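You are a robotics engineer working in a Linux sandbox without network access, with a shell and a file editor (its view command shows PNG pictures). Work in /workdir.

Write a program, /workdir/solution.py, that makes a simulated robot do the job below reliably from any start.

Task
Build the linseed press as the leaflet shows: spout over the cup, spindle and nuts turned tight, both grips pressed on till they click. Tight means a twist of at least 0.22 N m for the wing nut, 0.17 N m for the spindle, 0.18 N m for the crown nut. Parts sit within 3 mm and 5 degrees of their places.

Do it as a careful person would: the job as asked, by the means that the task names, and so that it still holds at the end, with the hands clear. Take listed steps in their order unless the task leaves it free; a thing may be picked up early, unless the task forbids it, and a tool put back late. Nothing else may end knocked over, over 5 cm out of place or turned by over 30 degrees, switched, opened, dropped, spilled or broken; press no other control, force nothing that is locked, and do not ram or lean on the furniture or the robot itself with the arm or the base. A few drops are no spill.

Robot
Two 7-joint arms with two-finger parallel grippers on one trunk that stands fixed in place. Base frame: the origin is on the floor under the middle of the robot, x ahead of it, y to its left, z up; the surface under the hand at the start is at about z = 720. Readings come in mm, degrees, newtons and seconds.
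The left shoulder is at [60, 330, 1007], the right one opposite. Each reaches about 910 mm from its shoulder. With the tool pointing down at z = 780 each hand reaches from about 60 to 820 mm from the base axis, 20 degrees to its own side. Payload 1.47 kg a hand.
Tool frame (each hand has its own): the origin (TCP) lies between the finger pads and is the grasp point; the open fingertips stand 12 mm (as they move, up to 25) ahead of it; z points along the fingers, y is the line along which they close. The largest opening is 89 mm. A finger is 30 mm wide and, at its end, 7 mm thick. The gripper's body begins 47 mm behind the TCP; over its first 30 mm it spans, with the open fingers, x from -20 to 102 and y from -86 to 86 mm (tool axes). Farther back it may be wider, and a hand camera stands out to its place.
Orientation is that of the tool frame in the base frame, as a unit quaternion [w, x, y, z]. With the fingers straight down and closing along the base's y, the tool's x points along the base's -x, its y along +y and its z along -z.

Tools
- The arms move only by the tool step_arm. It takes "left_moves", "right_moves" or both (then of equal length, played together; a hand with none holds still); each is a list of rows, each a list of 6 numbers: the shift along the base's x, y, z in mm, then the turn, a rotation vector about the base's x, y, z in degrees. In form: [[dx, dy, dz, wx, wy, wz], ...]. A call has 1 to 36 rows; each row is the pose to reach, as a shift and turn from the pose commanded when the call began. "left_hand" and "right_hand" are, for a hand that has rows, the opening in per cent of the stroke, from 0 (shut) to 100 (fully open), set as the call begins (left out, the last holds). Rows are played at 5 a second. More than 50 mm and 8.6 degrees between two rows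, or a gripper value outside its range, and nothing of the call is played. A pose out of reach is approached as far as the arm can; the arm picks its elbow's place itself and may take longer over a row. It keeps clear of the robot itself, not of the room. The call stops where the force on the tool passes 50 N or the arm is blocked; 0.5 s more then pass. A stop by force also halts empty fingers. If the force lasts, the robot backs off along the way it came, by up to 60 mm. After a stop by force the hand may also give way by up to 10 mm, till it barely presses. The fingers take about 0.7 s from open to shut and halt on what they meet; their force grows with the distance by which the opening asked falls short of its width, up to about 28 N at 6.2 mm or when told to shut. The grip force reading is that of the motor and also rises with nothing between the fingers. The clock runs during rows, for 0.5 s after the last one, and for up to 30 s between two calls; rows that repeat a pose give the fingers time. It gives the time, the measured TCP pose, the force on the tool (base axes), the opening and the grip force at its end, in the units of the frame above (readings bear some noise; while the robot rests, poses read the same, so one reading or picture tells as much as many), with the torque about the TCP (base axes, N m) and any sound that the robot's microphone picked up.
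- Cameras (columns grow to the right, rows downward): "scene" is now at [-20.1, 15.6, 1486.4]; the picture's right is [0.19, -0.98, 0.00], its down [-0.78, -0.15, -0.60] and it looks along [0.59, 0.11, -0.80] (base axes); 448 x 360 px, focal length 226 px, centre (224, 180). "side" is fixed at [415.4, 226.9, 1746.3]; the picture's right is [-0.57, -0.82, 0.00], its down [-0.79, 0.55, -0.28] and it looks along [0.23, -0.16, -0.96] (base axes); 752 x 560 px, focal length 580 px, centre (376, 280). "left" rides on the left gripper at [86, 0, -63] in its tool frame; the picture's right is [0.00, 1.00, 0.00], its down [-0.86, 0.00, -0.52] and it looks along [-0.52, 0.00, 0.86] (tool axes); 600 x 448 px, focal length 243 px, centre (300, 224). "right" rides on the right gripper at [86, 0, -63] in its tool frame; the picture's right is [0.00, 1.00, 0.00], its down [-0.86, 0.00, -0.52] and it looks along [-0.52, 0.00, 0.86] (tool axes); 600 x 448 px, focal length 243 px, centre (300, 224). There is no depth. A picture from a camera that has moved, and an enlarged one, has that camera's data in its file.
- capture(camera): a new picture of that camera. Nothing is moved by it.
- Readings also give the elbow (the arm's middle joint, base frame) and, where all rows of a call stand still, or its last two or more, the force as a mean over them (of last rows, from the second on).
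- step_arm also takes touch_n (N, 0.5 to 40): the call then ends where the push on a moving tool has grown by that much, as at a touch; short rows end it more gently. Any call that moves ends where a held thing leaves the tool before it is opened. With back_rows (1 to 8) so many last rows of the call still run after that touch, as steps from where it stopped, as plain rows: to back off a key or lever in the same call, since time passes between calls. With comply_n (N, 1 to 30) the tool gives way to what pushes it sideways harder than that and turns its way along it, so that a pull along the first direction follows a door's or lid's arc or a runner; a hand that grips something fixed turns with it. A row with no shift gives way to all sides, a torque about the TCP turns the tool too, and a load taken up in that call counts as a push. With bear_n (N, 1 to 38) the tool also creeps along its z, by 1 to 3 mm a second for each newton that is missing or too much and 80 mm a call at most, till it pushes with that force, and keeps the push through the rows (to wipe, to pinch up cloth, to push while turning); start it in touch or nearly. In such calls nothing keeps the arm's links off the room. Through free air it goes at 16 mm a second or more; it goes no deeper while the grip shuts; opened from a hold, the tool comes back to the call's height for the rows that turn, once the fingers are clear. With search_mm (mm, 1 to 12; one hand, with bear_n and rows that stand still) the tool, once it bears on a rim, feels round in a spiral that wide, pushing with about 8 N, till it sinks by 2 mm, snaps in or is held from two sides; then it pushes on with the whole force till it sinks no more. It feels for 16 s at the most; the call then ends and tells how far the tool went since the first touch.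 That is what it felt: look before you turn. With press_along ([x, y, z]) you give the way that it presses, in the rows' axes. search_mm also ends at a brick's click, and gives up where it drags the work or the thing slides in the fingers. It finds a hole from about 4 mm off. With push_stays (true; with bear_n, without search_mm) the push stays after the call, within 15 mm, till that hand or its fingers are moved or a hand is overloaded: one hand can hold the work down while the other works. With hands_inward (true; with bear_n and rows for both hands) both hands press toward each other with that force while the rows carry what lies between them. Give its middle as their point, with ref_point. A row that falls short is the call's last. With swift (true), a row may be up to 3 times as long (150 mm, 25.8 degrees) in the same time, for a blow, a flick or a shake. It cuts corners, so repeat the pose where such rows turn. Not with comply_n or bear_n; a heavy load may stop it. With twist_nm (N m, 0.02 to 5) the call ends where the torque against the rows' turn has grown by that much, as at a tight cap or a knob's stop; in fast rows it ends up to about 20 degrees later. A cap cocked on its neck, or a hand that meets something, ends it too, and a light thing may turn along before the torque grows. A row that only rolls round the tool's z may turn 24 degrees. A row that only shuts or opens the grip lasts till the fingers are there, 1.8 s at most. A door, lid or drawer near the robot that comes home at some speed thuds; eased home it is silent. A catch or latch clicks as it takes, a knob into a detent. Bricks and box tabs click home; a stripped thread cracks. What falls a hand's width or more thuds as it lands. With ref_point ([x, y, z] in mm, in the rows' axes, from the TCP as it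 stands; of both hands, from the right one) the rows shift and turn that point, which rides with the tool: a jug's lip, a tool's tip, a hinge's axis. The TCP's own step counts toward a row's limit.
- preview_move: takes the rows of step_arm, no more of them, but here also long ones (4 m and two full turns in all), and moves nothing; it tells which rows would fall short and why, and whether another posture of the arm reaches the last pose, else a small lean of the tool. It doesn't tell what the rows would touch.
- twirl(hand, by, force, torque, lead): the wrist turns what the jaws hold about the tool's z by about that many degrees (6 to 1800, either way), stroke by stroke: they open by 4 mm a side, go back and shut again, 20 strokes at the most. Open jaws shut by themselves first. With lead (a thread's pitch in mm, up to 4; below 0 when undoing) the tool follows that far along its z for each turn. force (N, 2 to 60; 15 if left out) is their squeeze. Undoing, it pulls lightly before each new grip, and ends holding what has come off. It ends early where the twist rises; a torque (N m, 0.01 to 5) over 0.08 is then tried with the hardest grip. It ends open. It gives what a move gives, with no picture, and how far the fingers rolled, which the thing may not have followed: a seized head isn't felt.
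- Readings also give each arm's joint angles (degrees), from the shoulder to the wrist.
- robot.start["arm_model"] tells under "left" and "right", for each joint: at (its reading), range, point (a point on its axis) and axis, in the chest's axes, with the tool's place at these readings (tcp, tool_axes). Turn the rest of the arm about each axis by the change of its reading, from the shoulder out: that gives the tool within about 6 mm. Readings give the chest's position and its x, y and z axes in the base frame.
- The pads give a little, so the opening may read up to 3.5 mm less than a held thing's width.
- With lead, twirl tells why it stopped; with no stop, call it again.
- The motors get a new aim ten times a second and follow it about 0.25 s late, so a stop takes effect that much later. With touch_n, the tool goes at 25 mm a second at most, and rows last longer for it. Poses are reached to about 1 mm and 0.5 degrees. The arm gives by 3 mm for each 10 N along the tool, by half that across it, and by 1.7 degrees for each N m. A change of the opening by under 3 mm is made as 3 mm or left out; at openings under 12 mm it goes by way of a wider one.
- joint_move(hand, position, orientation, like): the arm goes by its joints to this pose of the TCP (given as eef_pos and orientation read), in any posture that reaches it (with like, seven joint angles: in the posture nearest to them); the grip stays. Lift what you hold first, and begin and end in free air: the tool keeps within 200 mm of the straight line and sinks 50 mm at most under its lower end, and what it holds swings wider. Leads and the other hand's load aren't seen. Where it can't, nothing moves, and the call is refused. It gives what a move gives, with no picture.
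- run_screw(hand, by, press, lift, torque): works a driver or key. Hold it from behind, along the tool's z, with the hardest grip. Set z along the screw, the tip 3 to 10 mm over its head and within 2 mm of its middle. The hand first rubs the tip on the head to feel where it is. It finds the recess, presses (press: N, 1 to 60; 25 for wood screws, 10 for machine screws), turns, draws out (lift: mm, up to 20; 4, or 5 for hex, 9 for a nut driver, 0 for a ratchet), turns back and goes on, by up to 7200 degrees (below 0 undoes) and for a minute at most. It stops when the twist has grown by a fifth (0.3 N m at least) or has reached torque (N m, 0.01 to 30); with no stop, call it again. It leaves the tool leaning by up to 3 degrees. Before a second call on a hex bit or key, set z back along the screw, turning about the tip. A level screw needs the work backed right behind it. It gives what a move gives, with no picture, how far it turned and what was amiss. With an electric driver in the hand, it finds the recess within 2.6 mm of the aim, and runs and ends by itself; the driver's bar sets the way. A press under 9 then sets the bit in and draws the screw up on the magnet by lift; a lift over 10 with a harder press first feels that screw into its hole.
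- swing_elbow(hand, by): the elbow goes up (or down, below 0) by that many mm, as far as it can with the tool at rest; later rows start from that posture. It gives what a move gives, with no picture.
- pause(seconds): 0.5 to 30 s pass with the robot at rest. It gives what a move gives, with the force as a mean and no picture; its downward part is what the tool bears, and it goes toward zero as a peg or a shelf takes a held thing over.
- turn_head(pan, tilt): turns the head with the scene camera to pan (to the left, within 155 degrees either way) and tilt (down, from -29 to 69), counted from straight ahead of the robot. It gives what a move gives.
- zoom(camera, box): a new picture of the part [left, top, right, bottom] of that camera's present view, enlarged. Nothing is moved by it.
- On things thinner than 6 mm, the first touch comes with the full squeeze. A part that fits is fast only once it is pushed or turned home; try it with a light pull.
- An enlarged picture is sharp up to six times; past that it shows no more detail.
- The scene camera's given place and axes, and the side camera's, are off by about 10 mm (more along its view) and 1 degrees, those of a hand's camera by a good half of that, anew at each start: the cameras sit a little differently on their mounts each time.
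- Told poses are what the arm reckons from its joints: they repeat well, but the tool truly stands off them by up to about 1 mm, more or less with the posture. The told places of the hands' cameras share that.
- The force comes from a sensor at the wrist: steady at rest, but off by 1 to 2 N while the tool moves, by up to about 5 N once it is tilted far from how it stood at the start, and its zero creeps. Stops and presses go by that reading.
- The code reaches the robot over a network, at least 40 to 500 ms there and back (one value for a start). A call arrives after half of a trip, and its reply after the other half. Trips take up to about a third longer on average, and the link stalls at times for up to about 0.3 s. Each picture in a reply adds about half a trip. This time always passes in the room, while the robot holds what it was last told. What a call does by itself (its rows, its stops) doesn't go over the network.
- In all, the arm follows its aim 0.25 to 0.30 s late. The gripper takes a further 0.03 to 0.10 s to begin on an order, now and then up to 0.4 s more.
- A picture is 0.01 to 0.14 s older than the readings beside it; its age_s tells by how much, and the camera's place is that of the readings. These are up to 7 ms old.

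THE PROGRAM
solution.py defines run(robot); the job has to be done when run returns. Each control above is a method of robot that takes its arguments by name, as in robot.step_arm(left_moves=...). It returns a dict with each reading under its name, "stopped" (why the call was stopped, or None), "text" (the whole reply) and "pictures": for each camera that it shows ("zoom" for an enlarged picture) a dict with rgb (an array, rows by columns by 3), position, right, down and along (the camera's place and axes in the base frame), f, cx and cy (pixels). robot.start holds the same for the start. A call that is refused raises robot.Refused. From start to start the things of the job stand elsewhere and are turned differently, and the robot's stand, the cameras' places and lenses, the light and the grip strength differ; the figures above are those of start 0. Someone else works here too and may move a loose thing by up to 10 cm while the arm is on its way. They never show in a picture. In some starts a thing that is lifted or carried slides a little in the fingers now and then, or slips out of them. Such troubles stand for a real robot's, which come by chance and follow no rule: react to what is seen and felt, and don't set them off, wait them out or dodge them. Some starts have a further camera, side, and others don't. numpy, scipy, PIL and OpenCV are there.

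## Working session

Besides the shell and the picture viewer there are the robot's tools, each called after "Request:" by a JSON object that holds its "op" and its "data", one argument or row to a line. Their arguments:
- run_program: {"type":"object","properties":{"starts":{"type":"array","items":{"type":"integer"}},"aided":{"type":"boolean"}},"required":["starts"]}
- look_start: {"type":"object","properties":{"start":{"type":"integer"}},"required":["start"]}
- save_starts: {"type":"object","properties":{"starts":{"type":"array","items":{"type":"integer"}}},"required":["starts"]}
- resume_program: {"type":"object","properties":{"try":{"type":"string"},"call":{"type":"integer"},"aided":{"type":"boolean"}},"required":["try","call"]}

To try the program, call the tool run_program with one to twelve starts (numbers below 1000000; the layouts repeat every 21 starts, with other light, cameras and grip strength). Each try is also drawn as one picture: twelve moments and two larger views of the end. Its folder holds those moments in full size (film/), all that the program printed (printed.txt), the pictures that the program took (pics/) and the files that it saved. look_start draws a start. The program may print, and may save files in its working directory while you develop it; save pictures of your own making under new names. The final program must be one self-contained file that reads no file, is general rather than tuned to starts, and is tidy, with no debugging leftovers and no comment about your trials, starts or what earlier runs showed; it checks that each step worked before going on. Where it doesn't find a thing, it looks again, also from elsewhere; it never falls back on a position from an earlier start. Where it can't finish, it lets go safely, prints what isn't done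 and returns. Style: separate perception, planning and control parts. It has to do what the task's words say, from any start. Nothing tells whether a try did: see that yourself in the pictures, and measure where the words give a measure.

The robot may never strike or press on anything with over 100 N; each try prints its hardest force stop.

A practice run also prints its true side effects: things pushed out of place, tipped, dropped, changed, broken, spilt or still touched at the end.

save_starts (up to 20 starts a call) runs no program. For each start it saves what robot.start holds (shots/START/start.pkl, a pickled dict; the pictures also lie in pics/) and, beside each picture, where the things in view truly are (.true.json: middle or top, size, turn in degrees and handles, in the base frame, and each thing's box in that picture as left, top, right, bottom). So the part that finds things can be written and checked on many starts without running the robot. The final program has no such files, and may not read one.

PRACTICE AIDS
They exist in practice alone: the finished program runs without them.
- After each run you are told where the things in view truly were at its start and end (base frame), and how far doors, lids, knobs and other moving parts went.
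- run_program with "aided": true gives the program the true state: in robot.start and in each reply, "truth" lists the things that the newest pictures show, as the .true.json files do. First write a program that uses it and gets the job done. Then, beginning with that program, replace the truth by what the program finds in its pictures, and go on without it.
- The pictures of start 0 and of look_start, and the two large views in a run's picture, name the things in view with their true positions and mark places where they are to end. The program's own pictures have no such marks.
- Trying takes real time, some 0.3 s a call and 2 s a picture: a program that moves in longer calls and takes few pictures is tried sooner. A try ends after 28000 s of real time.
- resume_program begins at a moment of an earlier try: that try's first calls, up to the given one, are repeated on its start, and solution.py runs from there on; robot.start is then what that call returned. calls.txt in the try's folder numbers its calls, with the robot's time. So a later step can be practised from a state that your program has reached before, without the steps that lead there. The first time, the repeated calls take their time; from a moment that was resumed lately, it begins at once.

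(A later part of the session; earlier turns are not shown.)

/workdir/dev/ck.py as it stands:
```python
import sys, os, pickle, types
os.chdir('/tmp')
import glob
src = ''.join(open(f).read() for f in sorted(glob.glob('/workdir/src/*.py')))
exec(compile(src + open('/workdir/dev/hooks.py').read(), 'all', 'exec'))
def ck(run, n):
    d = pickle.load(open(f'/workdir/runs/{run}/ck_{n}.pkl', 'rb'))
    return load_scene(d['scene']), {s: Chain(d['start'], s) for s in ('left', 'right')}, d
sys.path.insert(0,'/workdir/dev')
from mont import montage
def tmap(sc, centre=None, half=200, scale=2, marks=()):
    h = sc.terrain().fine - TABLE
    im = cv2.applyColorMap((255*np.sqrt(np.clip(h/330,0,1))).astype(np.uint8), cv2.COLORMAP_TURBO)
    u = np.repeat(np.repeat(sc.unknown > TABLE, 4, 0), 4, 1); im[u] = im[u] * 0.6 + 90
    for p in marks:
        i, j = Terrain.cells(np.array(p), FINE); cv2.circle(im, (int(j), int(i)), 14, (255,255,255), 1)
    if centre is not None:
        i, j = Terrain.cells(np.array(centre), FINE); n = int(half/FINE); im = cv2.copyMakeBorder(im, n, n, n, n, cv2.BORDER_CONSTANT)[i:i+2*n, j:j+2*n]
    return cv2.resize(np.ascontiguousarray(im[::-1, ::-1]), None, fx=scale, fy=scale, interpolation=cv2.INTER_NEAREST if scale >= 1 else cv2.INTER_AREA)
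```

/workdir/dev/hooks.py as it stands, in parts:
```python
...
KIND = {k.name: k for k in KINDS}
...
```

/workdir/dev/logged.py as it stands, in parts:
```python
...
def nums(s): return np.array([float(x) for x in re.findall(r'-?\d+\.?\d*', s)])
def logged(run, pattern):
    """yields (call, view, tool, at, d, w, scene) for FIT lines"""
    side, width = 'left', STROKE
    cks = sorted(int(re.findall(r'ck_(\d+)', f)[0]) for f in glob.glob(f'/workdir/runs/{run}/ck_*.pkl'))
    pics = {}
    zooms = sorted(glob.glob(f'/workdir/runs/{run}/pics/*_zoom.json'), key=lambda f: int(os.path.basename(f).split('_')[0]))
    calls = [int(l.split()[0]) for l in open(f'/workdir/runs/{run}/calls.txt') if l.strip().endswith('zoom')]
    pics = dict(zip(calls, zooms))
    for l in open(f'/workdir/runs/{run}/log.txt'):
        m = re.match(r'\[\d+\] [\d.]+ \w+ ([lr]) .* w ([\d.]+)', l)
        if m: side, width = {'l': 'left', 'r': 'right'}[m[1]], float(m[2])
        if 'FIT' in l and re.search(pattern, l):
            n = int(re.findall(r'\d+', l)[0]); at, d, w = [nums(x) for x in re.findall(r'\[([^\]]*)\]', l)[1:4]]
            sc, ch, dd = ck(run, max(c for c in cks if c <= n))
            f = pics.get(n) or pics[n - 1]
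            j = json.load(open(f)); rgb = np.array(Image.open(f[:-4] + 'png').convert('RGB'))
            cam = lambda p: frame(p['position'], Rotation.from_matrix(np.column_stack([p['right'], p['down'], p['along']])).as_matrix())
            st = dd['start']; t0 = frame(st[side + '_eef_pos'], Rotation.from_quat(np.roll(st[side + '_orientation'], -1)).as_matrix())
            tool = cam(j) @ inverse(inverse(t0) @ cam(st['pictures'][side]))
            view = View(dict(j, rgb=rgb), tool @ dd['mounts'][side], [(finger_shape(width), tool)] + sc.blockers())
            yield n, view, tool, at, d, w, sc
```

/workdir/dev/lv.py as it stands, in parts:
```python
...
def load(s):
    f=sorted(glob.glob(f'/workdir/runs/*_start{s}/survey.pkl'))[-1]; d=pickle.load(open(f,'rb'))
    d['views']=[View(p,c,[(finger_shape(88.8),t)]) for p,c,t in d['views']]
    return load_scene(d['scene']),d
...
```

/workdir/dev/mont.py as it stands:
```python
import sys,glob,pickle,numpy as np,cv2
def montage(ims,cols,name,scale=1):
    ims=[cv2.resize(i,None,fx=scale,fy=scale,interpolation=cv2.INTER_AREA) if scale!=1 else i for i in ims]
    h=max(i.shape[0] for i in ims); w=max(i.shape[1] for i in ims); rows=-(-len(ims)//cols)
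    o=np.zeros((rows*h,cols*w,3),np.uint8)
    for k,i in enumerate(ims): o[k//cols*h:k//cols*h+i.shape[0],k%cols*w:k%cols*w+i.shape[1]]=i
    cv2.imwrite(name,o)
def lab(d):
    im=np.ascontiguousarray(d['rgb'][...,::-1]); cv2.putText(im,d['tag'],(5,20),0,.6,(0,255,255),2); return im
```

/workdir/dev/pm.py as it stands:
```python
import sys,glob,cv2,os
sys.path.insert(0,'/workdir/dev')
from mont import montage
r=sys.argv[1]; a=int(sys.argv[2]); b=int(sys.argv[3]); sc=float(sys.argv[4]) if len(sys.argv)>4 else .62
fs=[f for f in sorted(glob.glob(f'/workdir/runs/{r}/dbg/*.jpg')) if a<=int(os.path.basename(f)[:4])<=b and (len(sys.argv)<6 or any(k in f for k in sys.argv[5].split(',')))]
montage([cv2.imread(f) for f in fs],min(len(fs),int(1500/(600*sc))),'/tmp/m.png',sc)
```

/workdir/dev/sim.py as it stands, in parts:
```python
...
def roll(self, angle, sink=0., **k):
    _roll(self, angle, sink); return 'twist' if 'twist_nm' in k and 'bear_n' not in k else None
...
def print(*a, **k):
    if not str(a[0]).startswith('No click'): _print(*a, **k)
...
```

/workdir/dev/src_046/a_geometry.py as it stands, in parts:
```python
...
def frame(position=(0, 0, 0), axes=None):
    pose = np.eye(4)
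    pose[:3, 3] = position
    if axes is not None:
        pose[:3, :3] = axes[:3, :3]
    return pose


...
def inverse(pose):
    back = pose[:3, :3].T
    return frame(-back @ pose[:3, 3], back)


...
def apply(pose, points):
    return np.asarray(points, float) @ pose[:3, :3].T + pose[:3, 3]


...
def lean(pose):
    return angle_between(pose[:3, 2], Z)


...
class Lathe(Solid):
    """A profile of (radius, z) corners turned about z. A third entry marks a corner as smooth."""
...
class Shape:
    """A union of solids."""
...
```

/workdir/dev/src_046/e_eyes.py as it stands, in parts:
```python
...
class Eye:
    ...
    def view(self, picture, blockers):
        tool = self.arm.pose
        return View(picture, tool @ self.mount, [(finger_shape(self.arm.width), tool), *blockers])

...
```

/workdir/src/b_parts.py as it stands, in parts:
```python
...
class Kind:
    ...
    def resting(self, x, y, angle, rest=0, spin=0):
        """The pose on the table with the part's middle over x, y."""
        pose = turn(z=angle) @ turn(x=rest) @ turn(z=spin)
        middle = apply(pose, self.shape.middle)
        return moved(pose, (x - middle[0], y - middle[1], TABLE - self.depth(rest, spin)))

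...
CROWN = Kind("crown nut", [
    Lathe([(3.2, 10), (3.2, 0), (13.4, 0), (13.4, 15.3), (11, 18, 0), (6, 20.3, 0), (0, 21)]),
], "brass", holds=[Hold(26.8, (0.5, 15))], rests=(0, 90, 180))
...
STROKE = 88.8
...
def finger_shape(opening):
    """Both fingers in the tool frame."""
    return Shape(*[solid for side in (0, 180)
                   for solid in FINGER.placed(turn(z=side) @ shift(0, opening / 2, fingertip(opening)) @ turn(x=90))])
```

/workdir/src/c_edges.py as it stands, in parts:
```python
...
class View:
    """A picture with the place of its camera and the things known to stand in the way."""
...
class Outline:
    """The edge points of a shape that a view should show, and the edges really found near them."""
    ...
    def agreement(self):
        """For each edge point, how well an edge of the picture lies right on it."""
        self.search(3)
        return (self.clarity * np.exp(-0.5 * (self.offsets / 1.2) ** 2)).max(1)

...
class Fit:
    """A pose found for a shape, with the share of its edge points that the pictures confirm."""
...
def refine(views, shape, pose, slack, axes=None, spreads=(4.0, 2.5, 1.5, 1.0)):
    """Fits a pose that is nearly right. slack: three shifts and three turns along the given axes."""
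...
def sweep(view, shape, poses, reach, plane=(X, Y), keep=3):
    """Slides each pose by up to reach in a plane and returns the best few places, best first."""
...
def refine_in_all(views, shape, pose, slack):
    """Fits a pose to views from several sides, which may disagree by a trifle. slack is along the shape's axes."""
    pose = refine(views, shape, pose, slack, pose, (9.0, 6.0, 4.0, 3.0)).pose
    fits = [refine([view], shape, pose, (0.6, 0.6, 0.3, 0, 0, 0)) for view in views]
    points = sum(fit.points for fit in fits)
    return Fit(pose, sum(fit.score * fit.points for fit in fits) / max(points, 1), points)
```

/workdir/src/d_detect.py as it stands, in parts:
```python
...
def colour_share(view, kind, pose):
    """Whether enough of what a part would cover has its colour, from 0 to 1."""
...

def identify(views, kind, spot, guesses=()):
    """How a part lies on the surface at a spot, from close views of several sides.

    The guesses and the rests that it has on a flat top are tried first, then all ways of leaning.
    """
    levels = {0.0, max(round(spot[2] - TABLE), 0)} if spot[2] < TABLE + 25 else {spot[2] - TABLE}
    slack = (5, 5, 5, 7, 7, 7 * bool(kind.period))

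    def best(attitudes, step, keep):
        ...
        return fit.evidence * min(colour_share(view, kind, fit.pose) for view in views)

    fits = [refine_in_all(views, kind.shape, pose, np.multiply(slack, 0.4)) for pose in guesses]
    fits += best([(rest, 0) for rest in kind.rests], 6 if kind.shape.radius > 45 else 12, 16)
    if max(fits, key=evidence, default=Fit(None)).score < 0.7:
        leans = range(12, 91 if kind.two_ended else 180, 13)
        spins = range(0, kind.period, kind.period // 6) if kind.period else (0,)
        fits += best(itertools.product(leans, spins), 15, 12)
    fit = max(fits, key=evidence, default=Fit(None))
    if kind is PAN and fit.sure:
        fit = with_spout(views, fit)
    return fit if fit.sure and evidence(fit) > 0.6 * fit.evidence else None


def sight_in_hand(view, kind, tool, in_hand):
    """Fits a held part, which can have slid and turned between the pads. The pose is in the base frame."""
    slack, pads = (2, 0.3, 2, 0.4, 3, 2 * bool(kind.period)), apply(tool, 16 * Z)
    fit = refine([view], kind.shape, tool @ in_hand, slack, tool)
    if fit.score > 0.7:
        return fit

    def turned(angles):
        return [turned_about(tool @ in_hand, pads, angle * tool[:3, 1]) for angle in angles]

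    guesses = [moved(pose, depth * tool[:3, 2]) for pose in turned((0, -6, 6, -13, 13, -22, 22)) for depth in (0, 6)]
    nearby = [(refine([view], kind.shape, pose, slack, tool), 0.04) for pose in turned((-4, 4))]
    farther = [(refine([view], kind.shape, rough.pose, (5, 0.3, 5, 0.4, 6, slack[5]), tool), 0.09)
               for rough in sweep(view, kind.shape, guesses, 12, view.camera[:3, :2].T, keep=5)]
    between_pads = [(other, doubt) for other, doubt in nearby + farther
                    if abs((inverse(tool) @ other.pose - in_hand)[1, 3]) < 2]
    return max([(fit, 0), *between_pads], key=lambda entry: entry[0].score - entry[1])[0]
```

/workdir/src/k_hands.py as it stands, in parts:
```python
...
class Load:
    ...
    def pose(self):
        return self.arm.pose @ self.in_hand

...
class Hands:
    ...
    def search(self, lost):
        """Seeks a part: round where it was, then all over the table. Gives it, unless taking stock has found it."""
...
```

```bash
cd /workdir; N=16 W=200 ./lg 049_start326 750 764; python3 dev/pm.py 049_start326 750 810 0.5 'identify,look_at_crown,look_in_hand,line_up'
```

```text
[750] FIT look_at crown nut 0.87 n=234 at [469.2 307.6 720.9] d [0.2 -0.3 0.9] w [0. 0. 0.]
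[751] 1282.6 s l 2x[0.15 -0.29 -15.] {hand: 48.2} -> [469.2 307.9 790.0] F [-0.3 -0.6 0.0] w 42.4 gf 0.1 
[752] 1285.3 s l 10x[0. -0. -40.] {touch_n: 5} -> [469.1 307.5 749.8] F [0.1 -0.5 0.2] w 42.4 
[753] 1286.5 s l 1x[0. 0. 0.] {hand: 0.0} -> [469.1 307.5 749.9] F [0.1 -0.6 -0.2] w 0.0 gf 20.4 
[753] TROUBLE the crown nut is not properly between the fingers
[753] PRINT Trying again: the crown nut is not properly between the fingers.
[754] 1287.6 s l 1x[0. 0. 0.] {hand: 15.8} -> [469.1 307.5 749.9] F [0.1 -0.6 -0.1] w 14.0 gf 0.1 
[755] 1289.0 s l 4x[0. 0. 35.] -> [469.2 307.6 784.8] F [-0.3 -0.7 -0.5] w 14.0 
[756] 1290.1 s l 1x[0. 0. 30.] -> [468.8 307.6 815.0] F [0.0 -0.3 -0.2] w 14.0 
[757] 1291.6 J l {position: [406.9 307.6 858.2]} -> [406.3 307.9 858.5] F [-0.5 -0.7 -0.3] w 14.0 [2 -24 2 167 -3 19 7] 
[758] 1292.9 s l 3x[0. 0. 0.] -> [406.6 307.9 858.5] F [-0.3 -0.6 -0.3] w 14.0 
[759] 1294.3 s l 1x[0. 0. 0.] {hand: 100.0} -> [406.6 307.9 858.5] F [-0.3 -0.5 -0.3] w 88.8 gf 0.1 
[761] 1296.6 J l {position: [500.3 307.6 868.9]} -> [499.9 307.9 869.2] F [0.6 -0.7 0.2] w 88.8 [2 17 0 111 1 73 2] 
[762] 1297.9 s l 3x[0. 0. 0.] -> [499.8 307.9 869.2] F [0.6 -0.6 0.3] w 88.8 
[763] FIT identify crown nut spot [469.23 307.61 720.] NONE
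[764] 1303.7 J l {position: [406.9 307.6 1013.5]} -> [406.5 307.8 1013.5] F [0.3 -0.3 -0.7] w 88.8 [4 -40 0 150 -2 53 5] 
```

View /tmp/m.png

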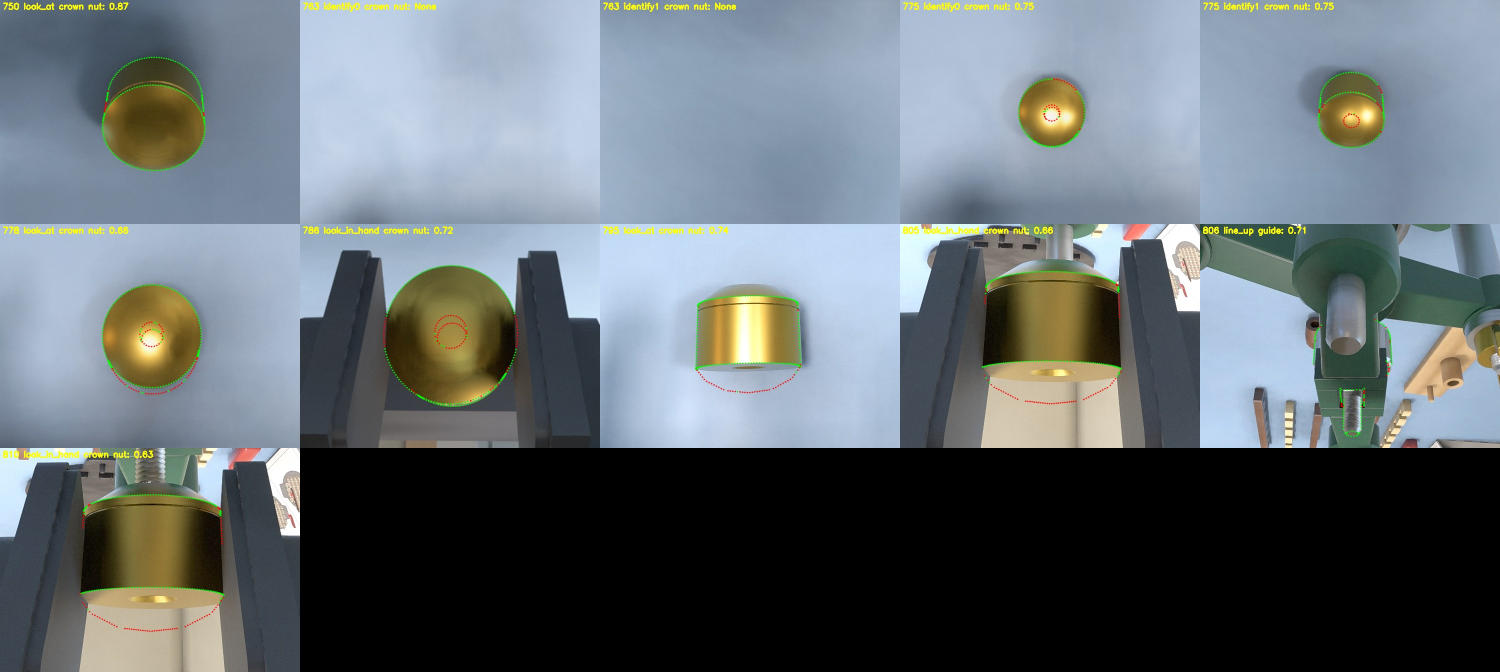

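```bash
cd /workdir; cat > dev/zv.py <<'EOF'
exec(open('/workdir/dev/logged.py').read())
def zview(run, n, without=None):
    """the View of the zoom at call n of a dev run"""
    side, width = 'left', STROKE
    cks = sorted(int(re.findall(r'ck_(\d+)', f)[0]) for f in glob.glob(f'/workdir/runs/{run}/ck_*.pkl'))
    zooms = sorted(glob.glob(f'/workdir/runs/{run}/pics/*_zoom.json'), key=lambda f: int(os.path.basename(f).split('_')[0]))
    calls = [int(l.split()[0]) for l in open(f'/workdir/runs/{run}/calls.txt') if l.strip().endswith('zoom')]
    f = dict(zip(calls, zooms))[n]
    for l in open(f'/workdir/runs/{run}/log.txt'):
        m = re.match(r'\[(\d+)\] [\d.]+ \w+ ([lr]) .* w ([\d.]+)', l)
        if m and int(m[1]) > n: break
        if m: side, width = {'l': 'left', 'r': 'right'}[m[2]], float(m[3])
    sc, ch, dd = ck(run, max(c for c in cks if c <= n))
    j = json.load(open(f)); rgb = np.array(Image.open(f[:-4] + 'png').convert('RGB'))
    cam = lambda p: frame(p['position'], Rotation.from_matrix(np.column_stack([p['right'], p['down'], p['along']])).as_matrix())
    st = dd['start']; t0 = frame(st[side + '_eef_pos'], Rotation.from_quat(np.roll(st[side + '_orientation'], -1)).as_matrix())
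    tool = cam(j) @ inverse(inverse(t0) @ cam(st['pictures'][side]))
    return View(dict(j, rgb=rgb), tool @ dd['mounts'][side], [(finger_shape(width), tool)] + [(t.kind.shape, t.pose) for t in sc.things if t.kind is not without])
def identifies(run):
    calls = [int(l.split()[0]) for l in open(f'/workdir/runs/{run}/calls.txt') if l.strip().endswith('zoom')]
    for l in open(f'/workdir/runs/{run}/log.txt'):
        m = re.match(r'\[(\d+)\] +FIT identify (.*?) spot \[(.*?)\] (.*)', l)
        if m:
            n = int(m[1]); i = calls.index(n)
            yield n, calls[i - 1], KIND[m[2]], nums(m[3]), m[4]
def drawn(view, shape, pose, crop=None):
    im = np.ascontiguousarray(view.rgb[..., ::-1]).copy()
    o = Outline(view, shape, pose)
    for p, s in zip(o.pixels, o.agreement()):
        cv2.circle(im, tuple(np.round(p * 8).astype(int)), 7, (0, 255, 0) if s > .5 else (0, 0, 255), -1, cv2.LINE_AA, 3)
    return im
EOF
cat > /tmp/t7.py <<'EOF'
exec(open('/workdir/dev/zv.py').read())
run='049_start326'
I=list(identifies(run)); print([(a,b,c.name,e) for a,b,c,d,e in I])
n,m,kind,spot,_=[i for i in I if i[0]==775][0]
V=[zview(run,m,CROWN),zview(run,n,CROWN)]
for rest in (0,180):
    f=refine_in_all(V,CROWN.shape,CROWN.resting(568.3,307.2,0,rest),(5,5,5,7,7,0))
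    print(rest,round(f.score,2),f.points,round(f.evidence),apply(f.pose,CROWN.shape.middle).round(1),round(lean(f.pose),1))
v=zview(run,795,CROWN); im=v.rgb[80:380,130:470,::-1]
v2=zview(run,805,CROWN)
cv2.imwrite('/tmp/m.png',np.hstack([cv2.resize(im,None,fx=2,fy=2,interpolation=cv2.INTER_CUBIC),cv2.resize(v2.rgb[40:340,130:470,::-1],None,fx=2,fy=2,interpolation=cv2.INTER_CUBIC)]))
EOF
python3 /tmp/t7.py
```

```text
[(87, 83, 'pan', 'NONE'), (99, 96, 'pan', '0.85 n=1019 mid [ 896.25 -154.69  728.94] lean 1'), (117, 113, 'pan', '0.83 n=941 mid [ 822.02 -147.18  729.21] lean 1'), (535, 532, 'wing nut', '0.79 n=461 mid [ 916.01 -259.49  729.09] lean 0'), (763, 760, 'crown nut', 'NONE'), (775, 772, 'crown nut', '0.75 n=333 mid [568.11 307.27 723.11] lean 175')]
0 0.88 233 123 [569.3 306.5 729.3] 2.7
180 0.47 353 41 [569.3 306.2 736.7] 172.2
```

View /tmp/m.png

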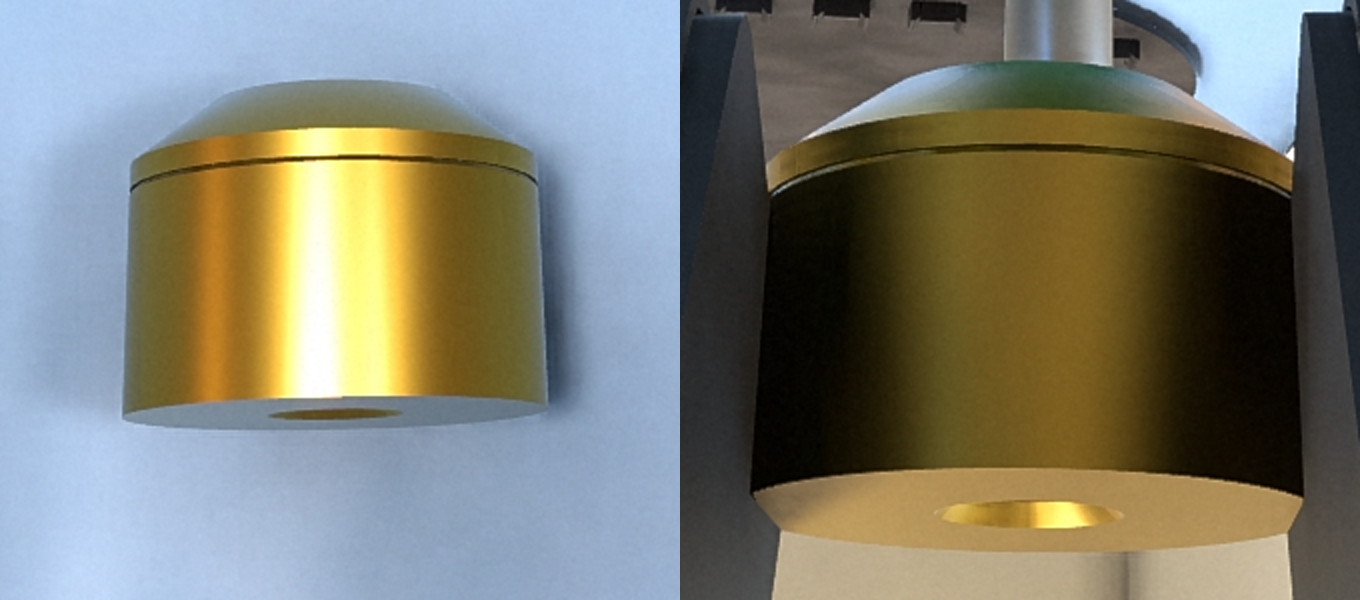

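```bash
cd /workdir; cat > /tmp/t8.py <<'EOF'
exec(open('/workdir/dev/zv.py').read())
M={'old':CROWN.shape,
'two':Shape(Lathe([(3.2,10),(3.2,0),(13.4,0),(13.4,14.2),(13.4,16),(12.3,16.1,0),(9.5,18.6,0),(5,20.4,0),(0,21)])),
'top':Shape(Lathe([(3.2,10),(3.2,0),(13.4,0),(13.4,16),(12.3,16.1,0),(9.5,18.6,0),(5,20.4,0),(0,21)])),
'top2':Shape(Lathe([(3.2,10),(3.2,0),(13.4,0),(13.4,16),(12.3,16.1,0),(9,18.4,0),(5,19.7,0),(0,20.2)])),
'low':Shape(Lathe([(3.2,10),(3.2,0),(13.4,0),(13.4,14.2),(13.4,16,0),(12.3,16.1,0),(9.5,18.6,0),(5,20.4,0),(0,21)])),
}
R=collections.defaultdict(list)
for run in sorted(glob.glob('/workdir/runs/049_*')):
    run=os.path.basename(run)
    if run.endswith('326'): continue
    for l in open(f'/workdir/runs/{run}/log.txt'):
        m=re.match(r'\[(\d+)\] +FIT (look_at|check) crown nut (0\.[6-9]\d).* at \[(.*?)\]',l)
        if not m: continue
        v=zview(run,int(m[1]),CROWN)
        for k,sh in M.items():
            f=refine([v],sh,frame(nums(m[4])),(2,2,2,4,4,0))
            R[m[2],k].append((f.score,lean(f.pose),f.pose[2,3]-nums(m[4])[2]))
for k,v in sorted(R.items()): print(k,len(v),np.mean(v,0).round(2),np.min(v,0)[0].round(2))
ims=[]
for n,p in ((795,CROWN.resting(469.4,121,0,90)),):
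  v=zview('049_start326',n,CROWN)
  for k,sh in M.items():
    fs=[refine([v],sh,r.pose,(2,2,2,4,4,0),r.pose) for r in sweep(v,sh,[CROWN.resting(469.4,121,a,90) for a in range(0,360,10)],12,keep=8)]
    f=max(fs,key=lambda f:f.score); print(k,round(f.score,2),f.points,f.pose[:3,2].round(2)); ims.append(drawn(v,sh,f.pose)[80:380,150:450])
cv2.imwrite('/tmp/m.png',np.hstack(ims))
EOF
python3 /tmp/t8.py
```

```text
('check', 'low') 11 [ 0.73  2.83 -0.64] 0.32
('check', 'old') 11 [ 0.68  2.65 -0.86] 0.25
('check', 'top') 11 [ 0.62  2.15 -1.55] 0.24
('check', 'top2') 11 [ 0.63  1.85 -1.62] 0.23
('check', 'two') 11 [ 0.62  1.96 -1.49] 0.25
('look_at', 'low') 11 [ 0.73  2.22 -0.1 ] 0.39
('look_at', 'old') 11 [ 0.73  3.37 -0.43] 0.41
('look_at', 'top') 11 [ 0.7   3.59 -1.37] 0.39
('look_at', 'top2') 11 [ 0.7   3.62 -1.41] 0.38
('look_at', 'two') 11 [ 0.69  2.43 -1.56] 0.39
old 0.85 295 [1.   0.02 0.  ]
two 0.68 358 [1.   0.01 0.04]
top 0.65 234 [-1.   -0.01  0.  ]
top2 0.71 289 [1.   0.01 0.  ]
low 0.77 289 [1.   0.02 0.  ]
```

```bash
cd /workdir; cat > /tmp/t9.py <<'EOF'
exec(open('/workdir/dev/zv.py').read())
import inspect
cv2.setNumThreads(1)
s=open('/workdir/src/d_detect.py').read(); s=s[s.index('def identify'):s.index('def sight_in_hand')]
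s=s[:s.index('    fit = max(fits, key=evidence, default=Fit(None))')]+'    return [(f.pose,f.score,f.points,min(colour_share(v,kind,f.pose) for v in views)) for f in fits]\n'
exec(s.replace('def identify','def allfits'))
out=[]
for run in sys.argv[2:]:
    try: I=list(identifies(run))
    except Exception as e: print(run,'skip',repr(e)[:50]); continue
    for n,m,kind,spot,res in I:
        try: V=[zview(run,m,kind),zview(run,n,kind)]
        except Exception as e: print(run,n,'skip',repr(e)[:50]); continue
        out.append((run,n,m,kind.name,spot,res,allfits(V,kind,spot)))
    pickle.dump(out,open(sys.argv[1],'wb'))
print(len(out))
EOF
grep -c "FIT identify" runs/0[34]*/log.txt | awk -F: '{s+=$2} END {print s}'
A=$(ls -d runs/040_* runs/046_* | xargs -n1 basename | tr '\n' ' '); B=$(ls -d runs/038_* runs/039_* runs/049_* | xargs -n1 basename| tr '\n' ' ')
export OMP_NUM_THREADS=1 OPENBLAS_NUM_THREADS=1
(python3 /tmp/t9.py /tmp/fa.pkl $A > /tmp/o1 2>&1 & python3 /tmp/t9.py /tmp/fb.pkl $B > /tmp/o2 2>&1; wait); tail -n 5 /tmp/o1 /tmp/o2
```

```text
383
Still running in the background as job /tmp/bash_jobs.1000/40efb8a77587 (pid 6765).
```

```bash
cd /workdir; N=70 W=170 ./lg 049_start333 100 330 'STEP|FIT (line_up|check|look_in_hand)|TROUBLE|LOWER'; grep TRUTH runs/049_start333/log.txt | cut -c1-110 | head -12
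```

```text
[133] FIT look_in_hand pan 0.82 n=915 at [637.7 -0.5 799.4] d [0.1 -0.1 1.7] w [0. -0. 0.1]
[134] FIT line_up base 0.87 n=515 at [638.1 -0.5 720.7] d [0.1 0. 0.2] w [0. 0. -0.]
[136] LOWER True 2.8 (short 2)
[139] FIT check pan 0.81 n=869 at [638.3 -0.3 773.6] d [0.2 0.2 1.4] w [-0. -0. 0.1]
[139] =========== STEP 2 plate cpu 35 wall 292
[152] FIT look_in_hand spindle 0.77 n=269 at [386.1 119.7 750.3] d [0.9 -0. 1.1] w [0.8 -0.1 -0.3]
[169] FIT look_in_hand plate 0.88 n=1139 at [638. -0.2 810.7] d [-0.2 -0. 1.5] w [0. 0.1 0.]
[170] FIT line_up pan 0.77 n=476 at [638. -0.8 773.4] d [-0.1 -0.3 1.2] w [0. 0. 0.]
[173] LOWER True 2.9 (short 3)
[176] FIT check plate 0.93 n=1053 at [638.2 -0.9 777.8] d [0.3 -0.2 2.6] w [-0.1 0. 0.]
[176] =========== STEP 3 ring cpu 38 wall 350
[192] FIT look_in_hand ring 0.78 n=1465 at [638. -1.2 810.7] d [-0.3 0. 1.8] w [-0.1 0.1 -0.]
[193] FIT line_up plate 0.88 n=528 at [639.4 -1.4 777.8] d [1.1 -0.3 2.6] w [0. 0. 0.]
[196] LOWER True 3.8 (short 4.5)
[199] FIT check ring 0.81 n=1363 at [639.5 -1.6 778.] d [0.2 -0.2 2.8] w [-0.1 0.3 0.]
[199] =========== STEP 4 puck cpu 43 wall 382
[216] FIT look_in_hand puck 0.88 n=292 at [638.3 -0.1 817.1] d [-0.6 0.8 -0.1] w [0.5 0.6 -0.]
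[217] FIT line_up ring 0.79 n=1129 at [639.2 -1.8 778.1] d [-0.1 -0.7 2.9] w [0. 0. 0.]
[220] LOWER True -2.6 (short 0.0)
[223] FIT check puck 0.88 n=259 at [640.3 -2.8 789.8] d [1.5 -1.6 2.6] w [-0.1 -0.2 0.]
[223] =========== STEP 5 ring cpu 45 wall 414
[239] FIT look_in_hand ring 0.74 n=1471 at [638.7 -0.6 832.] d [-0.1 0.1 1.4] w [0.2 0.2 0.]
[240] FIT line_up ring 0.79 n=1013 at [639.3 -1.6 778.] d [0.1 -0.5 2.8] w [0. 0. 0.]
[243] LOWER True -0.4 (short 0.0)
[245] FIT look_in_hand ring 0.81 n=1301 at [639.4 -1.7 796.3] d [0. -0. 0.] w [0. 0.1 0.]
[249] FIT check ring 0.84 n=1383 at [638.4 -0.6 796.] d [0.2 -0.3 2.9] w [0.1 0.1 -0.]
[249] =========== STEP 6 ring cpu 46 wall 468
[264] FIT look_in_hand ring 0.80 n=1498 at [638.6 -1. 836.9] d [-0.2 -0.3 1.9] w [-0.1 0.2 0.]
[265] FIT line_up ring 0.87 n=1103 at [638.3 0.2 796.4] d [0.1 0.8 3.3] w [0. 0. 0.]
[267] LOWER True -0.4 (short 0.0)
[269] FIT look_in_hand ring 0.80 n=1479 at [638.5 -0.1 814.2] d [0. 0. 0.] w [-0. 0. -0.]
[274] FIT check ring 0.84 n=1452 at [638.3 -0.8 814.4] d [0.3 0.2 3.4] w [0.1 -0. 0.]
[274] =========== STEP 7 piston cpu 48 wall 515
[290] FIT look_in_hand piston 0.84 n=402 at [638. -0.9 854.3] d [-0.1 -0.2 1.] w [0. 0.3 0.]
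[291] FIT line_up ring 0.79 n=1070 at [639.2 -0.6 814.6] d [1. 0.3 3.6] w [0. 0. 0.]
[295] LOWER True -1.9 (short 0.0)
[297] FIT look_in_hand piston 0.55 n=304 at [642.1 1.3 815.1] d [2.7 1.3 2.3] w [0.6 -1.3 -0.]
[301] FIT check piston 0.75 n=467 at [635.8 -2. 813.5] d [-2.7 -1.3 2.3] w [-0.1 0.1 0.]
[301] =========== STEP 8 pillar cpu 49 wall 579
[316] FIT look_in_hand pillar 0.92 n=365 at [638. 67.4 922.] d [0.2 -0.1 -0.1] w [0.3 -0.4 0.]
[317] FIT line_up guide 0.87 n=106 at [638.2 67.4 720.5] d [0.7 0.1 0.] w [0. 0. 0.]
[321] LOWER True 1.6 (short 0.0)
[324] FIT check pillar 0.92 n=397 at [638. 67.3 736.4] d [-0.2 -0.1 2.2] w [0. -0.1 0.]
[324] =========== STEP 9 pillar cpu 53 wall 634
[891] TRUTH catch cup [  0.1 -78.   31. ] [735.0, 767.0] yaw -60 tilt 0
[891] TRUTH drip pan [  0.2 -12.   61. ] [772.0, 790.0] yaw 0 tilt 0
[891] TRUTH drain plate [ 0.4 -0.  62. ] [776.0, 788.0] yaw -163 tilt 0
[891] TRUTH cage ring [ 0.4 -1.  67. ] [776.0, 798.0] yaw 144 tilt 0
[891] TRUTH cage ring [ 1.4 -2.  85. ] [794.0, 816.0] yaw 25 tilt 0
[891] TRUTH cage ring [  1.4  -2.  103. ] [812.0, 834.0] yaw 56 tilt 0
[891] TRUTH linseed puck [ 0.4 -1.  80. ] [788.0, 812.0] yaw -124 tilt 0
[891] TRUTH press piston [  1.4  -3.  110. ] [812.0, 848.0] yaw -141 tilt 0
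[891] TRUTH crosshead [ -0.5   1.  152. ] [860.0, 884.0] yaw 0 tilt 0
[891] TRUTH pillar [-67.6   0.2  77. ] [735.0, 860.0] yaw 17 tilt 0
[891] TRUTH pillar [68.5  0.8 77. ] [735.0, 860.0] yaw 16 tilt 0
[891] TRUTH thick washer [ 68.5   0.8 161. ] [878.0, 884.0] yaw 165 tilt 0
```

```bash
cd /workdir; cat > /tmp/t10.py <<'EOF'
import glob,re,collections,numpy as np
for kind in ('piston','ring'):
  out=[]
  for f in sorted(glob.glob('/workdir/runs/04[2469]_start*/log.txt')):
    L=open(f).read().split('\n'); low=False
    for l in L:
        if 'LOWER True' in l: low=True
        if 'STEP' in l or 'FIT check' in l: low=False
        m=re.search(r'FIT look_in_hand '+kind+r' ([\d.]+) n=(\d+) at .* d \[(.*?)\] w',l)
        if m and low: d=np.array(m[3].split(),float); out.append((float(m[1]),int(m[2]),round(float(np.hypot(*d[:2])),1)))
  print(kind,sorted(out)[:26])
R=[]
for f in sorted(glob.glob('/workdir/runs/04[69]_start*/log.txt')):
    t=open(f).read(); m=re.search(r'PRINT off (.*)',t)
    if m: R.append(max(float(x) for x in m[1].split() if re.match(r'[\d.]+$',x)))
print(sorted(R))
EOF
python3 /tmp/t10.py; python3 dev/pm.py 049_start333 290 301 0.7 'look_in_hand,check'
```

```text
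piston [(0.55, 304, 3.0), (0.59, 340, 1.6), (0.68, 310, 0.2), (0.7, 225, 0.1), (0.7, 331, 0.2), (0.71, 295, 0.1), (0.71, 309, 0.2), (0.72, 307, 0.1), (0.73, 295, 0.1), (0.74, 259, 0.1), (0.74, 301, 0.0), (0.74, 317, 0.1), (0.75, 236, 0.2), (0.75, 290, 0.1), (0.75, 299, 0.1), (0.76, 291, 0.1), (0.77, 302, 0.2), (0.78, 260, 0.1), (0.78, 315, 0.0), (0.79, 292, 0.0), (0.79, 351, 0.1), (0.82, 294, 0.2), (0.83, 311, 0.2), (0.85, 308, 0.1), (0.86, 296, 0.1)]
ring [(0.67, 1317, 0.0), (0.71, 1447, 0.0), (0.75, 1471, 0.2), (0.76, 1284, 0.3), (0.76, 1309, 0.0), (0.76, 1513, 0.1), (0.77, 1284, 0.0), (0.77, 1408, 0.0), (0.77, 1499, 0.0), (0.78, 1295, 0.1), (0.78, 1429, 0.1), (0.78, 1448, 0.3), (0.79, 1299, 0.1), (0.79, 1434, 0.3), (0.79, 1446, 0.1), (0.79, 1452, 0.1), (0.79, 1456, 0.3), (0.79, 1509, 0.1), (0.8, 1269, 0.2), (0.8, 1312, 0.1), (0.8, 1325, 0.0), (0.8, 1412, 0.1), (0.8, 1419, 0.3), (0.8, 1479, 0.0), (0.81, 1275, 0.3), (0.81, 1297, 0.3)]
[0.9, 1.0, 1.1, 1.1, 1.1, 1.1, 1.2, 1.2, 1.4, 1.4, 1.4, 1.4, 1.4, 1.4, 1.4, 1.6, 1.6, 2.1, 2.2, 2.2, 2.5, 3.3]
```

View /tmp/m.png

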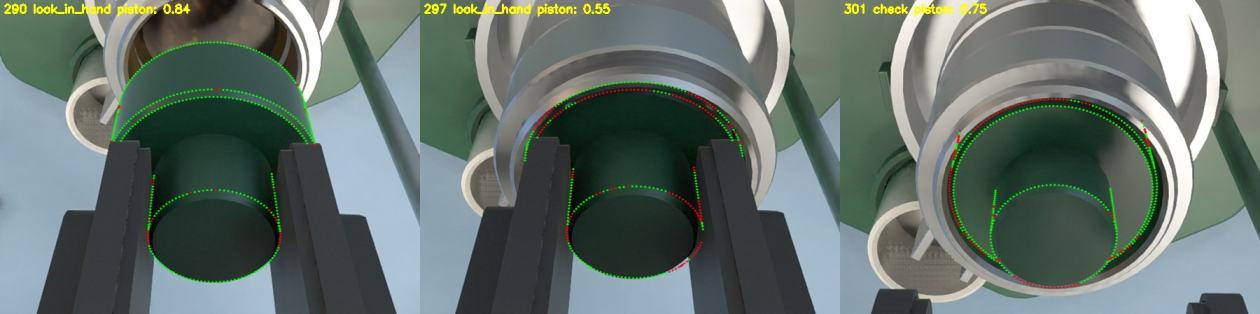

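```bash
cd /workdir; for f in runs/04[69]_start*/log.txt; do o=$(grep "PRINT off" $f | cut -d' ' -f4-); if echo "$o" | grep -qE '(^| )(2\.[0-9])'; then echo "== $f $o"; grep -E "FIT (line_up base|check (ring|piston)|look_in_hand piston)" $f | tail -n 7 | cut -c1-100; grep -E "TRUTH (cage|press pis|crosshead)" $f | cut -c7-50 | tr '\n' ';'; echo; fi; done 2>/dev/null | sed 's/  */ /g' | head -48
```

```text
== runs/046_start210/log.txt 0.0 1.4 2.0 2.2 2.0 2.0
[93] FIT line_up base 0.83 n=505 at [627.8 35.4 721. ] d [ 0.4 -0.6 0.5] w [0. 0. 0.]
[199] FIT check ring 0.80 n=1379 at [628.3 33.3 778.2] d [ 0.4 -0.5 3. ] w [0.1 0.3 0. ]
[249] FIT check ring 0.86 n=1359 at [628.4 35.2 796.9] d [ 0.4 -0.2 3.8] w [-0.1 -0.1 -0. ]
[279] FIT check ring 0.84 n=1432 at [628. 34.8 815. ] d [0.2 0. 4. ] w [-0.2 -0. -0. ]
[309] FIT look_in_hand piston 0.87 n=393 at [627.7 34.8 854.2] d [-0.2 0. 0.9] w [ 0. -0.1 0
[316] FIT look_in_hand piston 0.59 n=340 at [630.4 36.3 818.8] d [1.6 0.1 4. ] w [0.3 0.2 0.2]
[321] FIT check piston 0.85 n=574 at [625.3 36.1 813.4] d [-2.6 1.1 2.2] w [-0.1 -0.1 0. ]
TRUTH cage ring [ 1. -1. 67.] [776.0, 798.0];TRUTH cage ring [ 0. -2. 85.] [794.0, 816.0];TRUTH cage ring [ 1. -2. 103.] [812.0, 834;TRUTH press piston [ 0. -2. 110.] [812.0, ;TRUTH crosshead [ 0. 1. 152.] [860.0, 884;
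== runs/046_start215/log.txt 2.0 1.1 1.1 1.1 2.5 1.1
[106] FIT line_up base 0.82 n=470 at [593.6 42.5 720.6] d [-0.6 0.1 0.1] w [0. 0. 0.3]
[154] FIT check ring 0.80 n=1386 at [591.7 43.5 778. ] d [-0.3 0.1 2.8] w [-0.1 0.2 -0. ]
[204] FIT check ring 0.81 n=1377 at [593.6 43.2 796.9] d [-0.1 0. 3.8] w [-0.1 -0. 0. ]
[229] FIT check ring 0.75 n=1508 at [593.3 42.7 814.8] d [-0.2 0.3 3.8] w [ 0.1 0.1 -0. ]
[244] FIT look_in_hand piston 0.82 n=407 at [593.2 42. 854.6] d [-0.2 0.2 1.6] w [-0.2 -0.1 0
[251] FIT look_in_hand piston 0.79 n=292 at [594.2 42.7 814.6] d [ 0. 0. -0.] w [-0.1 -0.1 0. ]
[256] FIT check piston 0.80 n=488 at [594. 42. 814.1] d [0. 0.4 2.9] w [-0.2 0. -0. ]
TRUTH cage ring [-0.4 -1. 67. ] [776.0, 798;TRUTH cage ring [ 0.6 -1. 85. ] [794.0, 816;TRUTH cage ring [ 0.6 -1. 103. ] [812.0, ;TRUTH press piston [ -0.4 -1. 110. ] [812.;TRUTH crosshead [ 0.6 0. 152. ] [860.0, ;
== runs/046_start226/log.txt 1.0 1.0 1.4 2.2 1.0 2.2
[81] FIT line_up base 0.81 n=511 at [562.3 -4.5 721. ] d [0. 0.3 0.5] w [ 0. 0. -0.]
[152] FIT check ring 0.80 n=1386 at [563.2 -5.6 778.5] d [ 0.3 -0.6 3.3] w [ 0.1 0.2 -0. ]
[204] FIT check ring 0.82 n=1397 at [563.8 -5.4 796.5] d [ 1.6 -0.6 3.4] w [-0.2 0. 0. ]
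[228] FIT check ring 0.81 n=1525 at [562.1 -4.5 814.6] d [-0.1 0.2 3.6] w [-0. -0. -0.]
[244] FIT look_in_hand piston 0.78 n=423 at [561.7 -4.9 854. ] d [-0.1 0. 1. ] w [-0.1 0.3 0
[254] FIT look_in_hand piston 0.71 n=309 at [559.6 -5.9 812.9] d [-0.2 -0.1 1.6] w [-0.3 0.4 -0
[259] FIT check piston 0.71 n=458 at [561.4 -7. 813.7] d [0.7 0. 2.5] w [0.2 0.1 0. ]
TRUTH cage ring [ 0. -1. 67.] [776.0, 798.0];TRUTH cage ring [ 1. -1. 85.] [794.0, 816.0];TRUTH cage ring [ 2. -1. 103.] [812.0, 834;TRUTH press piston [ 2. -1. 110.] [812.0, ;TRUTH crosshead [ 1. 0. 152.] [860.0, 884;
== runs/049_start323/log.txt 1.2 0.6 2.1 1.1 0.6 1.9
[83] FIT line_up base 0.87 n=402 at [570.1 107.2 720.6] d [-0. 0.1 0.1] w [0. 0. 0.1]
[157] FIT check ring 0.82 n=1380 at [570.9 105.9 778.1] d [ 0.4 -0.4 2.9] w [-0.1 0.2 0. ]
[209] FIT check ring 0.83 n=1369 at [569.8 106.7 796.1] d [0.2 0.1 3. ] w [ 0. 0.1 -0. ]
[235] FIT check ring 0.80 n=1454 at [569.9 106.1 814.3] d [-0.5 -0.1 3.3] w [0. 0.2 0. ]
[252] FIT look_in_hand piston 0.81 n=446 at [571. 106.3 853.3] d [-0.1 -0.1 0. ] w [-0. -0. -0.]
[262] FIT look_in_hand piston 0.70 n=331 at [570.3 105.7 811.6] d [-0.1 -0.2 1.2] w [-0.1 0.1 -0
[267] FIT check piston 0.83 n=387 at [568.7 108. 812.8] d [0.2 0.3 1.6] w [-0.1 -0.1 0. ]
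TRUTH cage ring [-0.6 0. 67. ] [776.0, 798;TRUTH cage ring [-0.6 -2. 85. ] [794.0, 816;TRUTH cage ring [ -0.6 -1. 103. ] [812.0, ;TRUTH press piston [ -1.6 -1. 110. ] [812.;TRUTH crosshead [ 0.4 -0. 152. ] [860.0, ;
== runs/049_start333/log.txt 0.4 1.1 2.5 2.5 1.1 3.3
[134] FIT line_up base 0.87 n=515 at [638.1 -0.5 720.7] d [0.1 0. 0.2] w [ 0. 0. -0.]
[199] FIT check ring 0.81 n=1363 at [639.5 -1.6 778. ] d [ 0.2 -0.2 2.8] w [-0.1 0.3 0. ]
[249] FIT check ring 0.84 n=1383 at [638.4 -0.6 796. ] d [ 0.2 -0.3 2.9] w [ 0.1 0.1 -0. ]
[274] FIT check ring 0.84 n=1452 at [638.3 -0.8 814.4] d [0.3 0.2 3.4] w [ 0.1 -0. 0. ]
[290] FIT look_in_hand piston 0.84 n=402 at [638. -0.9 854.3] d [-0.1 -0.2 1. ] w [0. 0.3 0. ]
[297] FIT look_in_hand piston 0.55 n=304 at [642.1 1.3 815.1] d [2.7 1.3 2.3] w [ 0.6 -1.3 -0. ]
[301] FIT check piston 0.75 n=467 at [635.8 -2. 813.5] d [-2.7 -1.3 2.3] w [-0.1 0.1 0. ]
TRUTH cage ring [ 0.4 -1. 67. ] [776.0, 798;TRUTH cage ring [ 1.4 -2. 85. ] [794.0, 816;TRUTH cage ring [ 1.4 -2. 103. ] [812.0, ;TRUTH press piston [ 1.4 -3. 110. ] [812.;TRUTH crosshead [ -0.5 1. 152. ] [860.0, ;
```

```bash
cd /workdir; N=14 W=250 ./lg 046_start226 246 259; N=12 W=250 ./lg 049_start323 254 267; tail -n 3 /tmp/o1 /tmp/o2
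```

```text
[246] 401.2 s r 5x[-0.15 0.91 -12.68 0.13 -0.27 -0.] -> [562.0 -4.1 890.5] F [0.2 0.3 -2.4] w 23.6 
[247] 403.9 s r 9x[-0. -0. -13.] {touch_n: 4} -> [562.7 -3.7 881.3] F [0.5 0.3 -2.4] w 23.6 [32 29 1 92 0 59 3] STOP touch; the commanded pose now lies on the rows line as far along as the tool got 
[248] 422.5 s r 2x[0. 0. 0.] {bear_n: 8 search_mm: 3 press_along: [0 0 -1]} -> [560.3 -5.4 859.6] F [0.7 -0.4 5.6] w 23.6 the right tool went since the first touch: [-2.0 -1.9 -1.8]
[248] LOWER True -4.1 (short 0.0)
[249] 423.6 s r 2x[0. 0. 0.8] -> [560.3 -5.5 859.7] F [1.3 0.0 4.7] w 23.6 
[250] 424.8 s r 2x[0. 0. 0.8] -> [560.3 -5.5 859.9] F [2.1 0.5 3.5] w 23.6 
[251] 426.0 s r 2x[0. 0. 0.8] -> [560.3 -5.5 859.9] F [2.0 0.5 3.4] w 23.6 
[252] 427.1 s r 2x[0. 0. 0.8] -> [560.1 -5.6 860.1] F [2.8 1.0 2.2] w 23.6 
[253] 428.3 s r 2x[0. 0. 0.8] -> [559.7 -5.8 860.4] F [3.6 1.3 1.2] w 23.6 
[254] FIT look_in_hand piston 0.71 n=309 at [559.6 -5.9 812.9] d [-0.2 -0.1 1.6] w [-0.3 0.4 -0.]
[255] 431.9 s r 34x[2.71 1.04 0.] {touch_n: 7} -> [560.3 -6.4 860.2] F [1.0 1.8 1.3] w 23.6 [32 30 2 94 -1 56 3] STOP touch; the commanded pose now lies on the rows line as far along as the tool got 
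[256] 433.4 s r 7x[2.4 1.62 0.] {touch_n: 4} -> [561.1 -7.1 860.3] F [0.3 1.2 0.7] w 23.6 [32 30 2 94 -1 56 3] STOP touch; the commanded pose now lies on the rows line as far along as the tool got 
[257] 434.5 s r 1x[0. 0. 0.] {hand: 40.5} -> [561.3 -7.2 858.5] F [0.6 0.2 1.4] w 36.0 gf 0.4 
[258] 436.1 s r 4x[0.06 -0.1 40.] -> [561.6 -7.4 898.4] F [0.3 0.3 0.0] w 36.0 
[254] 404.8 s r 5x[0.32 1.15 -11.45 0.04 0.03 -0.] -> [568.4 104.8 894.2] F [0.1 0.9 -3.0] w 23.6 
[255] 407.7 s r 9x[0. 0. -13.] {touch_n: 4} -> [568.5 105.3 883.1] F [-0.1 1.1 -3.3] w 23.6 [38 36 3 83 -1 51 -5] STOP touch; the commanded pose now lies on the rows line as far along as the tool got 
[256] 426.4 s r 2x[0. 0. 0.] {bear_n: 8 search_mm: 3 press_along: [0 0 -1]} -> [568.3 103.4 862.0] F [1.5 0.4 5.4] w 23.6 the right tool went since the first touch: [-0.6 -2.2 -1.3]
[256] LOWER True -4.8 (short 0.0)
[257] 427.5 s r 2x[0. 0. 0.8] -> [568.0 103.3 862.1] F [1.5 1.2 3.9] w 23.6 
[258] 428.7 s r 2x[0. 0. 0.8] -> [567.9 103.2 862.3] F [2.3 1.6 2.4] w 23.6 
[259] 429.9 s r 2x[0. 0. 0.8] -> [567.8 103.2 862.3] F [2.0 1.4 2.5] w 23.6 
[260] 431.0 s r 2x[0. 0. 0.8] -> [567.8 103.2 862.4] F [1.8 1.2 2.4] w 23.6 
[261] 432.2 s r 2x[0. 0. 0.8] -> [567.6 103.2 862.5] F [2.5 1.6 1.5] w 23.6 
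[262] FIT look_in_hand piston 0.70 n=331 at [570.3 105.7 811.6] d [-0.1 -0.2 1.2] w [-0.1 0.1 -0.]
[263] 436.2 s r 34x[-0.29 0.9 0.] {touch_n: 7} -> [566.3 104.3 862.1] F [0.6 0.8 1.4] w 23.6 [37 37 4 85 -2 48 -5] STOP touch; the commanded pose now lies on the rows line as far along as the tool got 
[264] 437.4 s r 4x[1.47 -0.01 0.] {touch_n: 4} -> [566.2 105.5 861.9] F [0.1 0.0 1.6] w 23.6 [38 37 4 85 -2 48 -5] STOP touch; the commanded pose now lies on the rows line as far along as the tool got 
==> /tmp/o1 <==

==> /tmp/o2 <==
038_start48 590 skip KeyError(587)
038_start48 602 skip KeyError(599)
32
```

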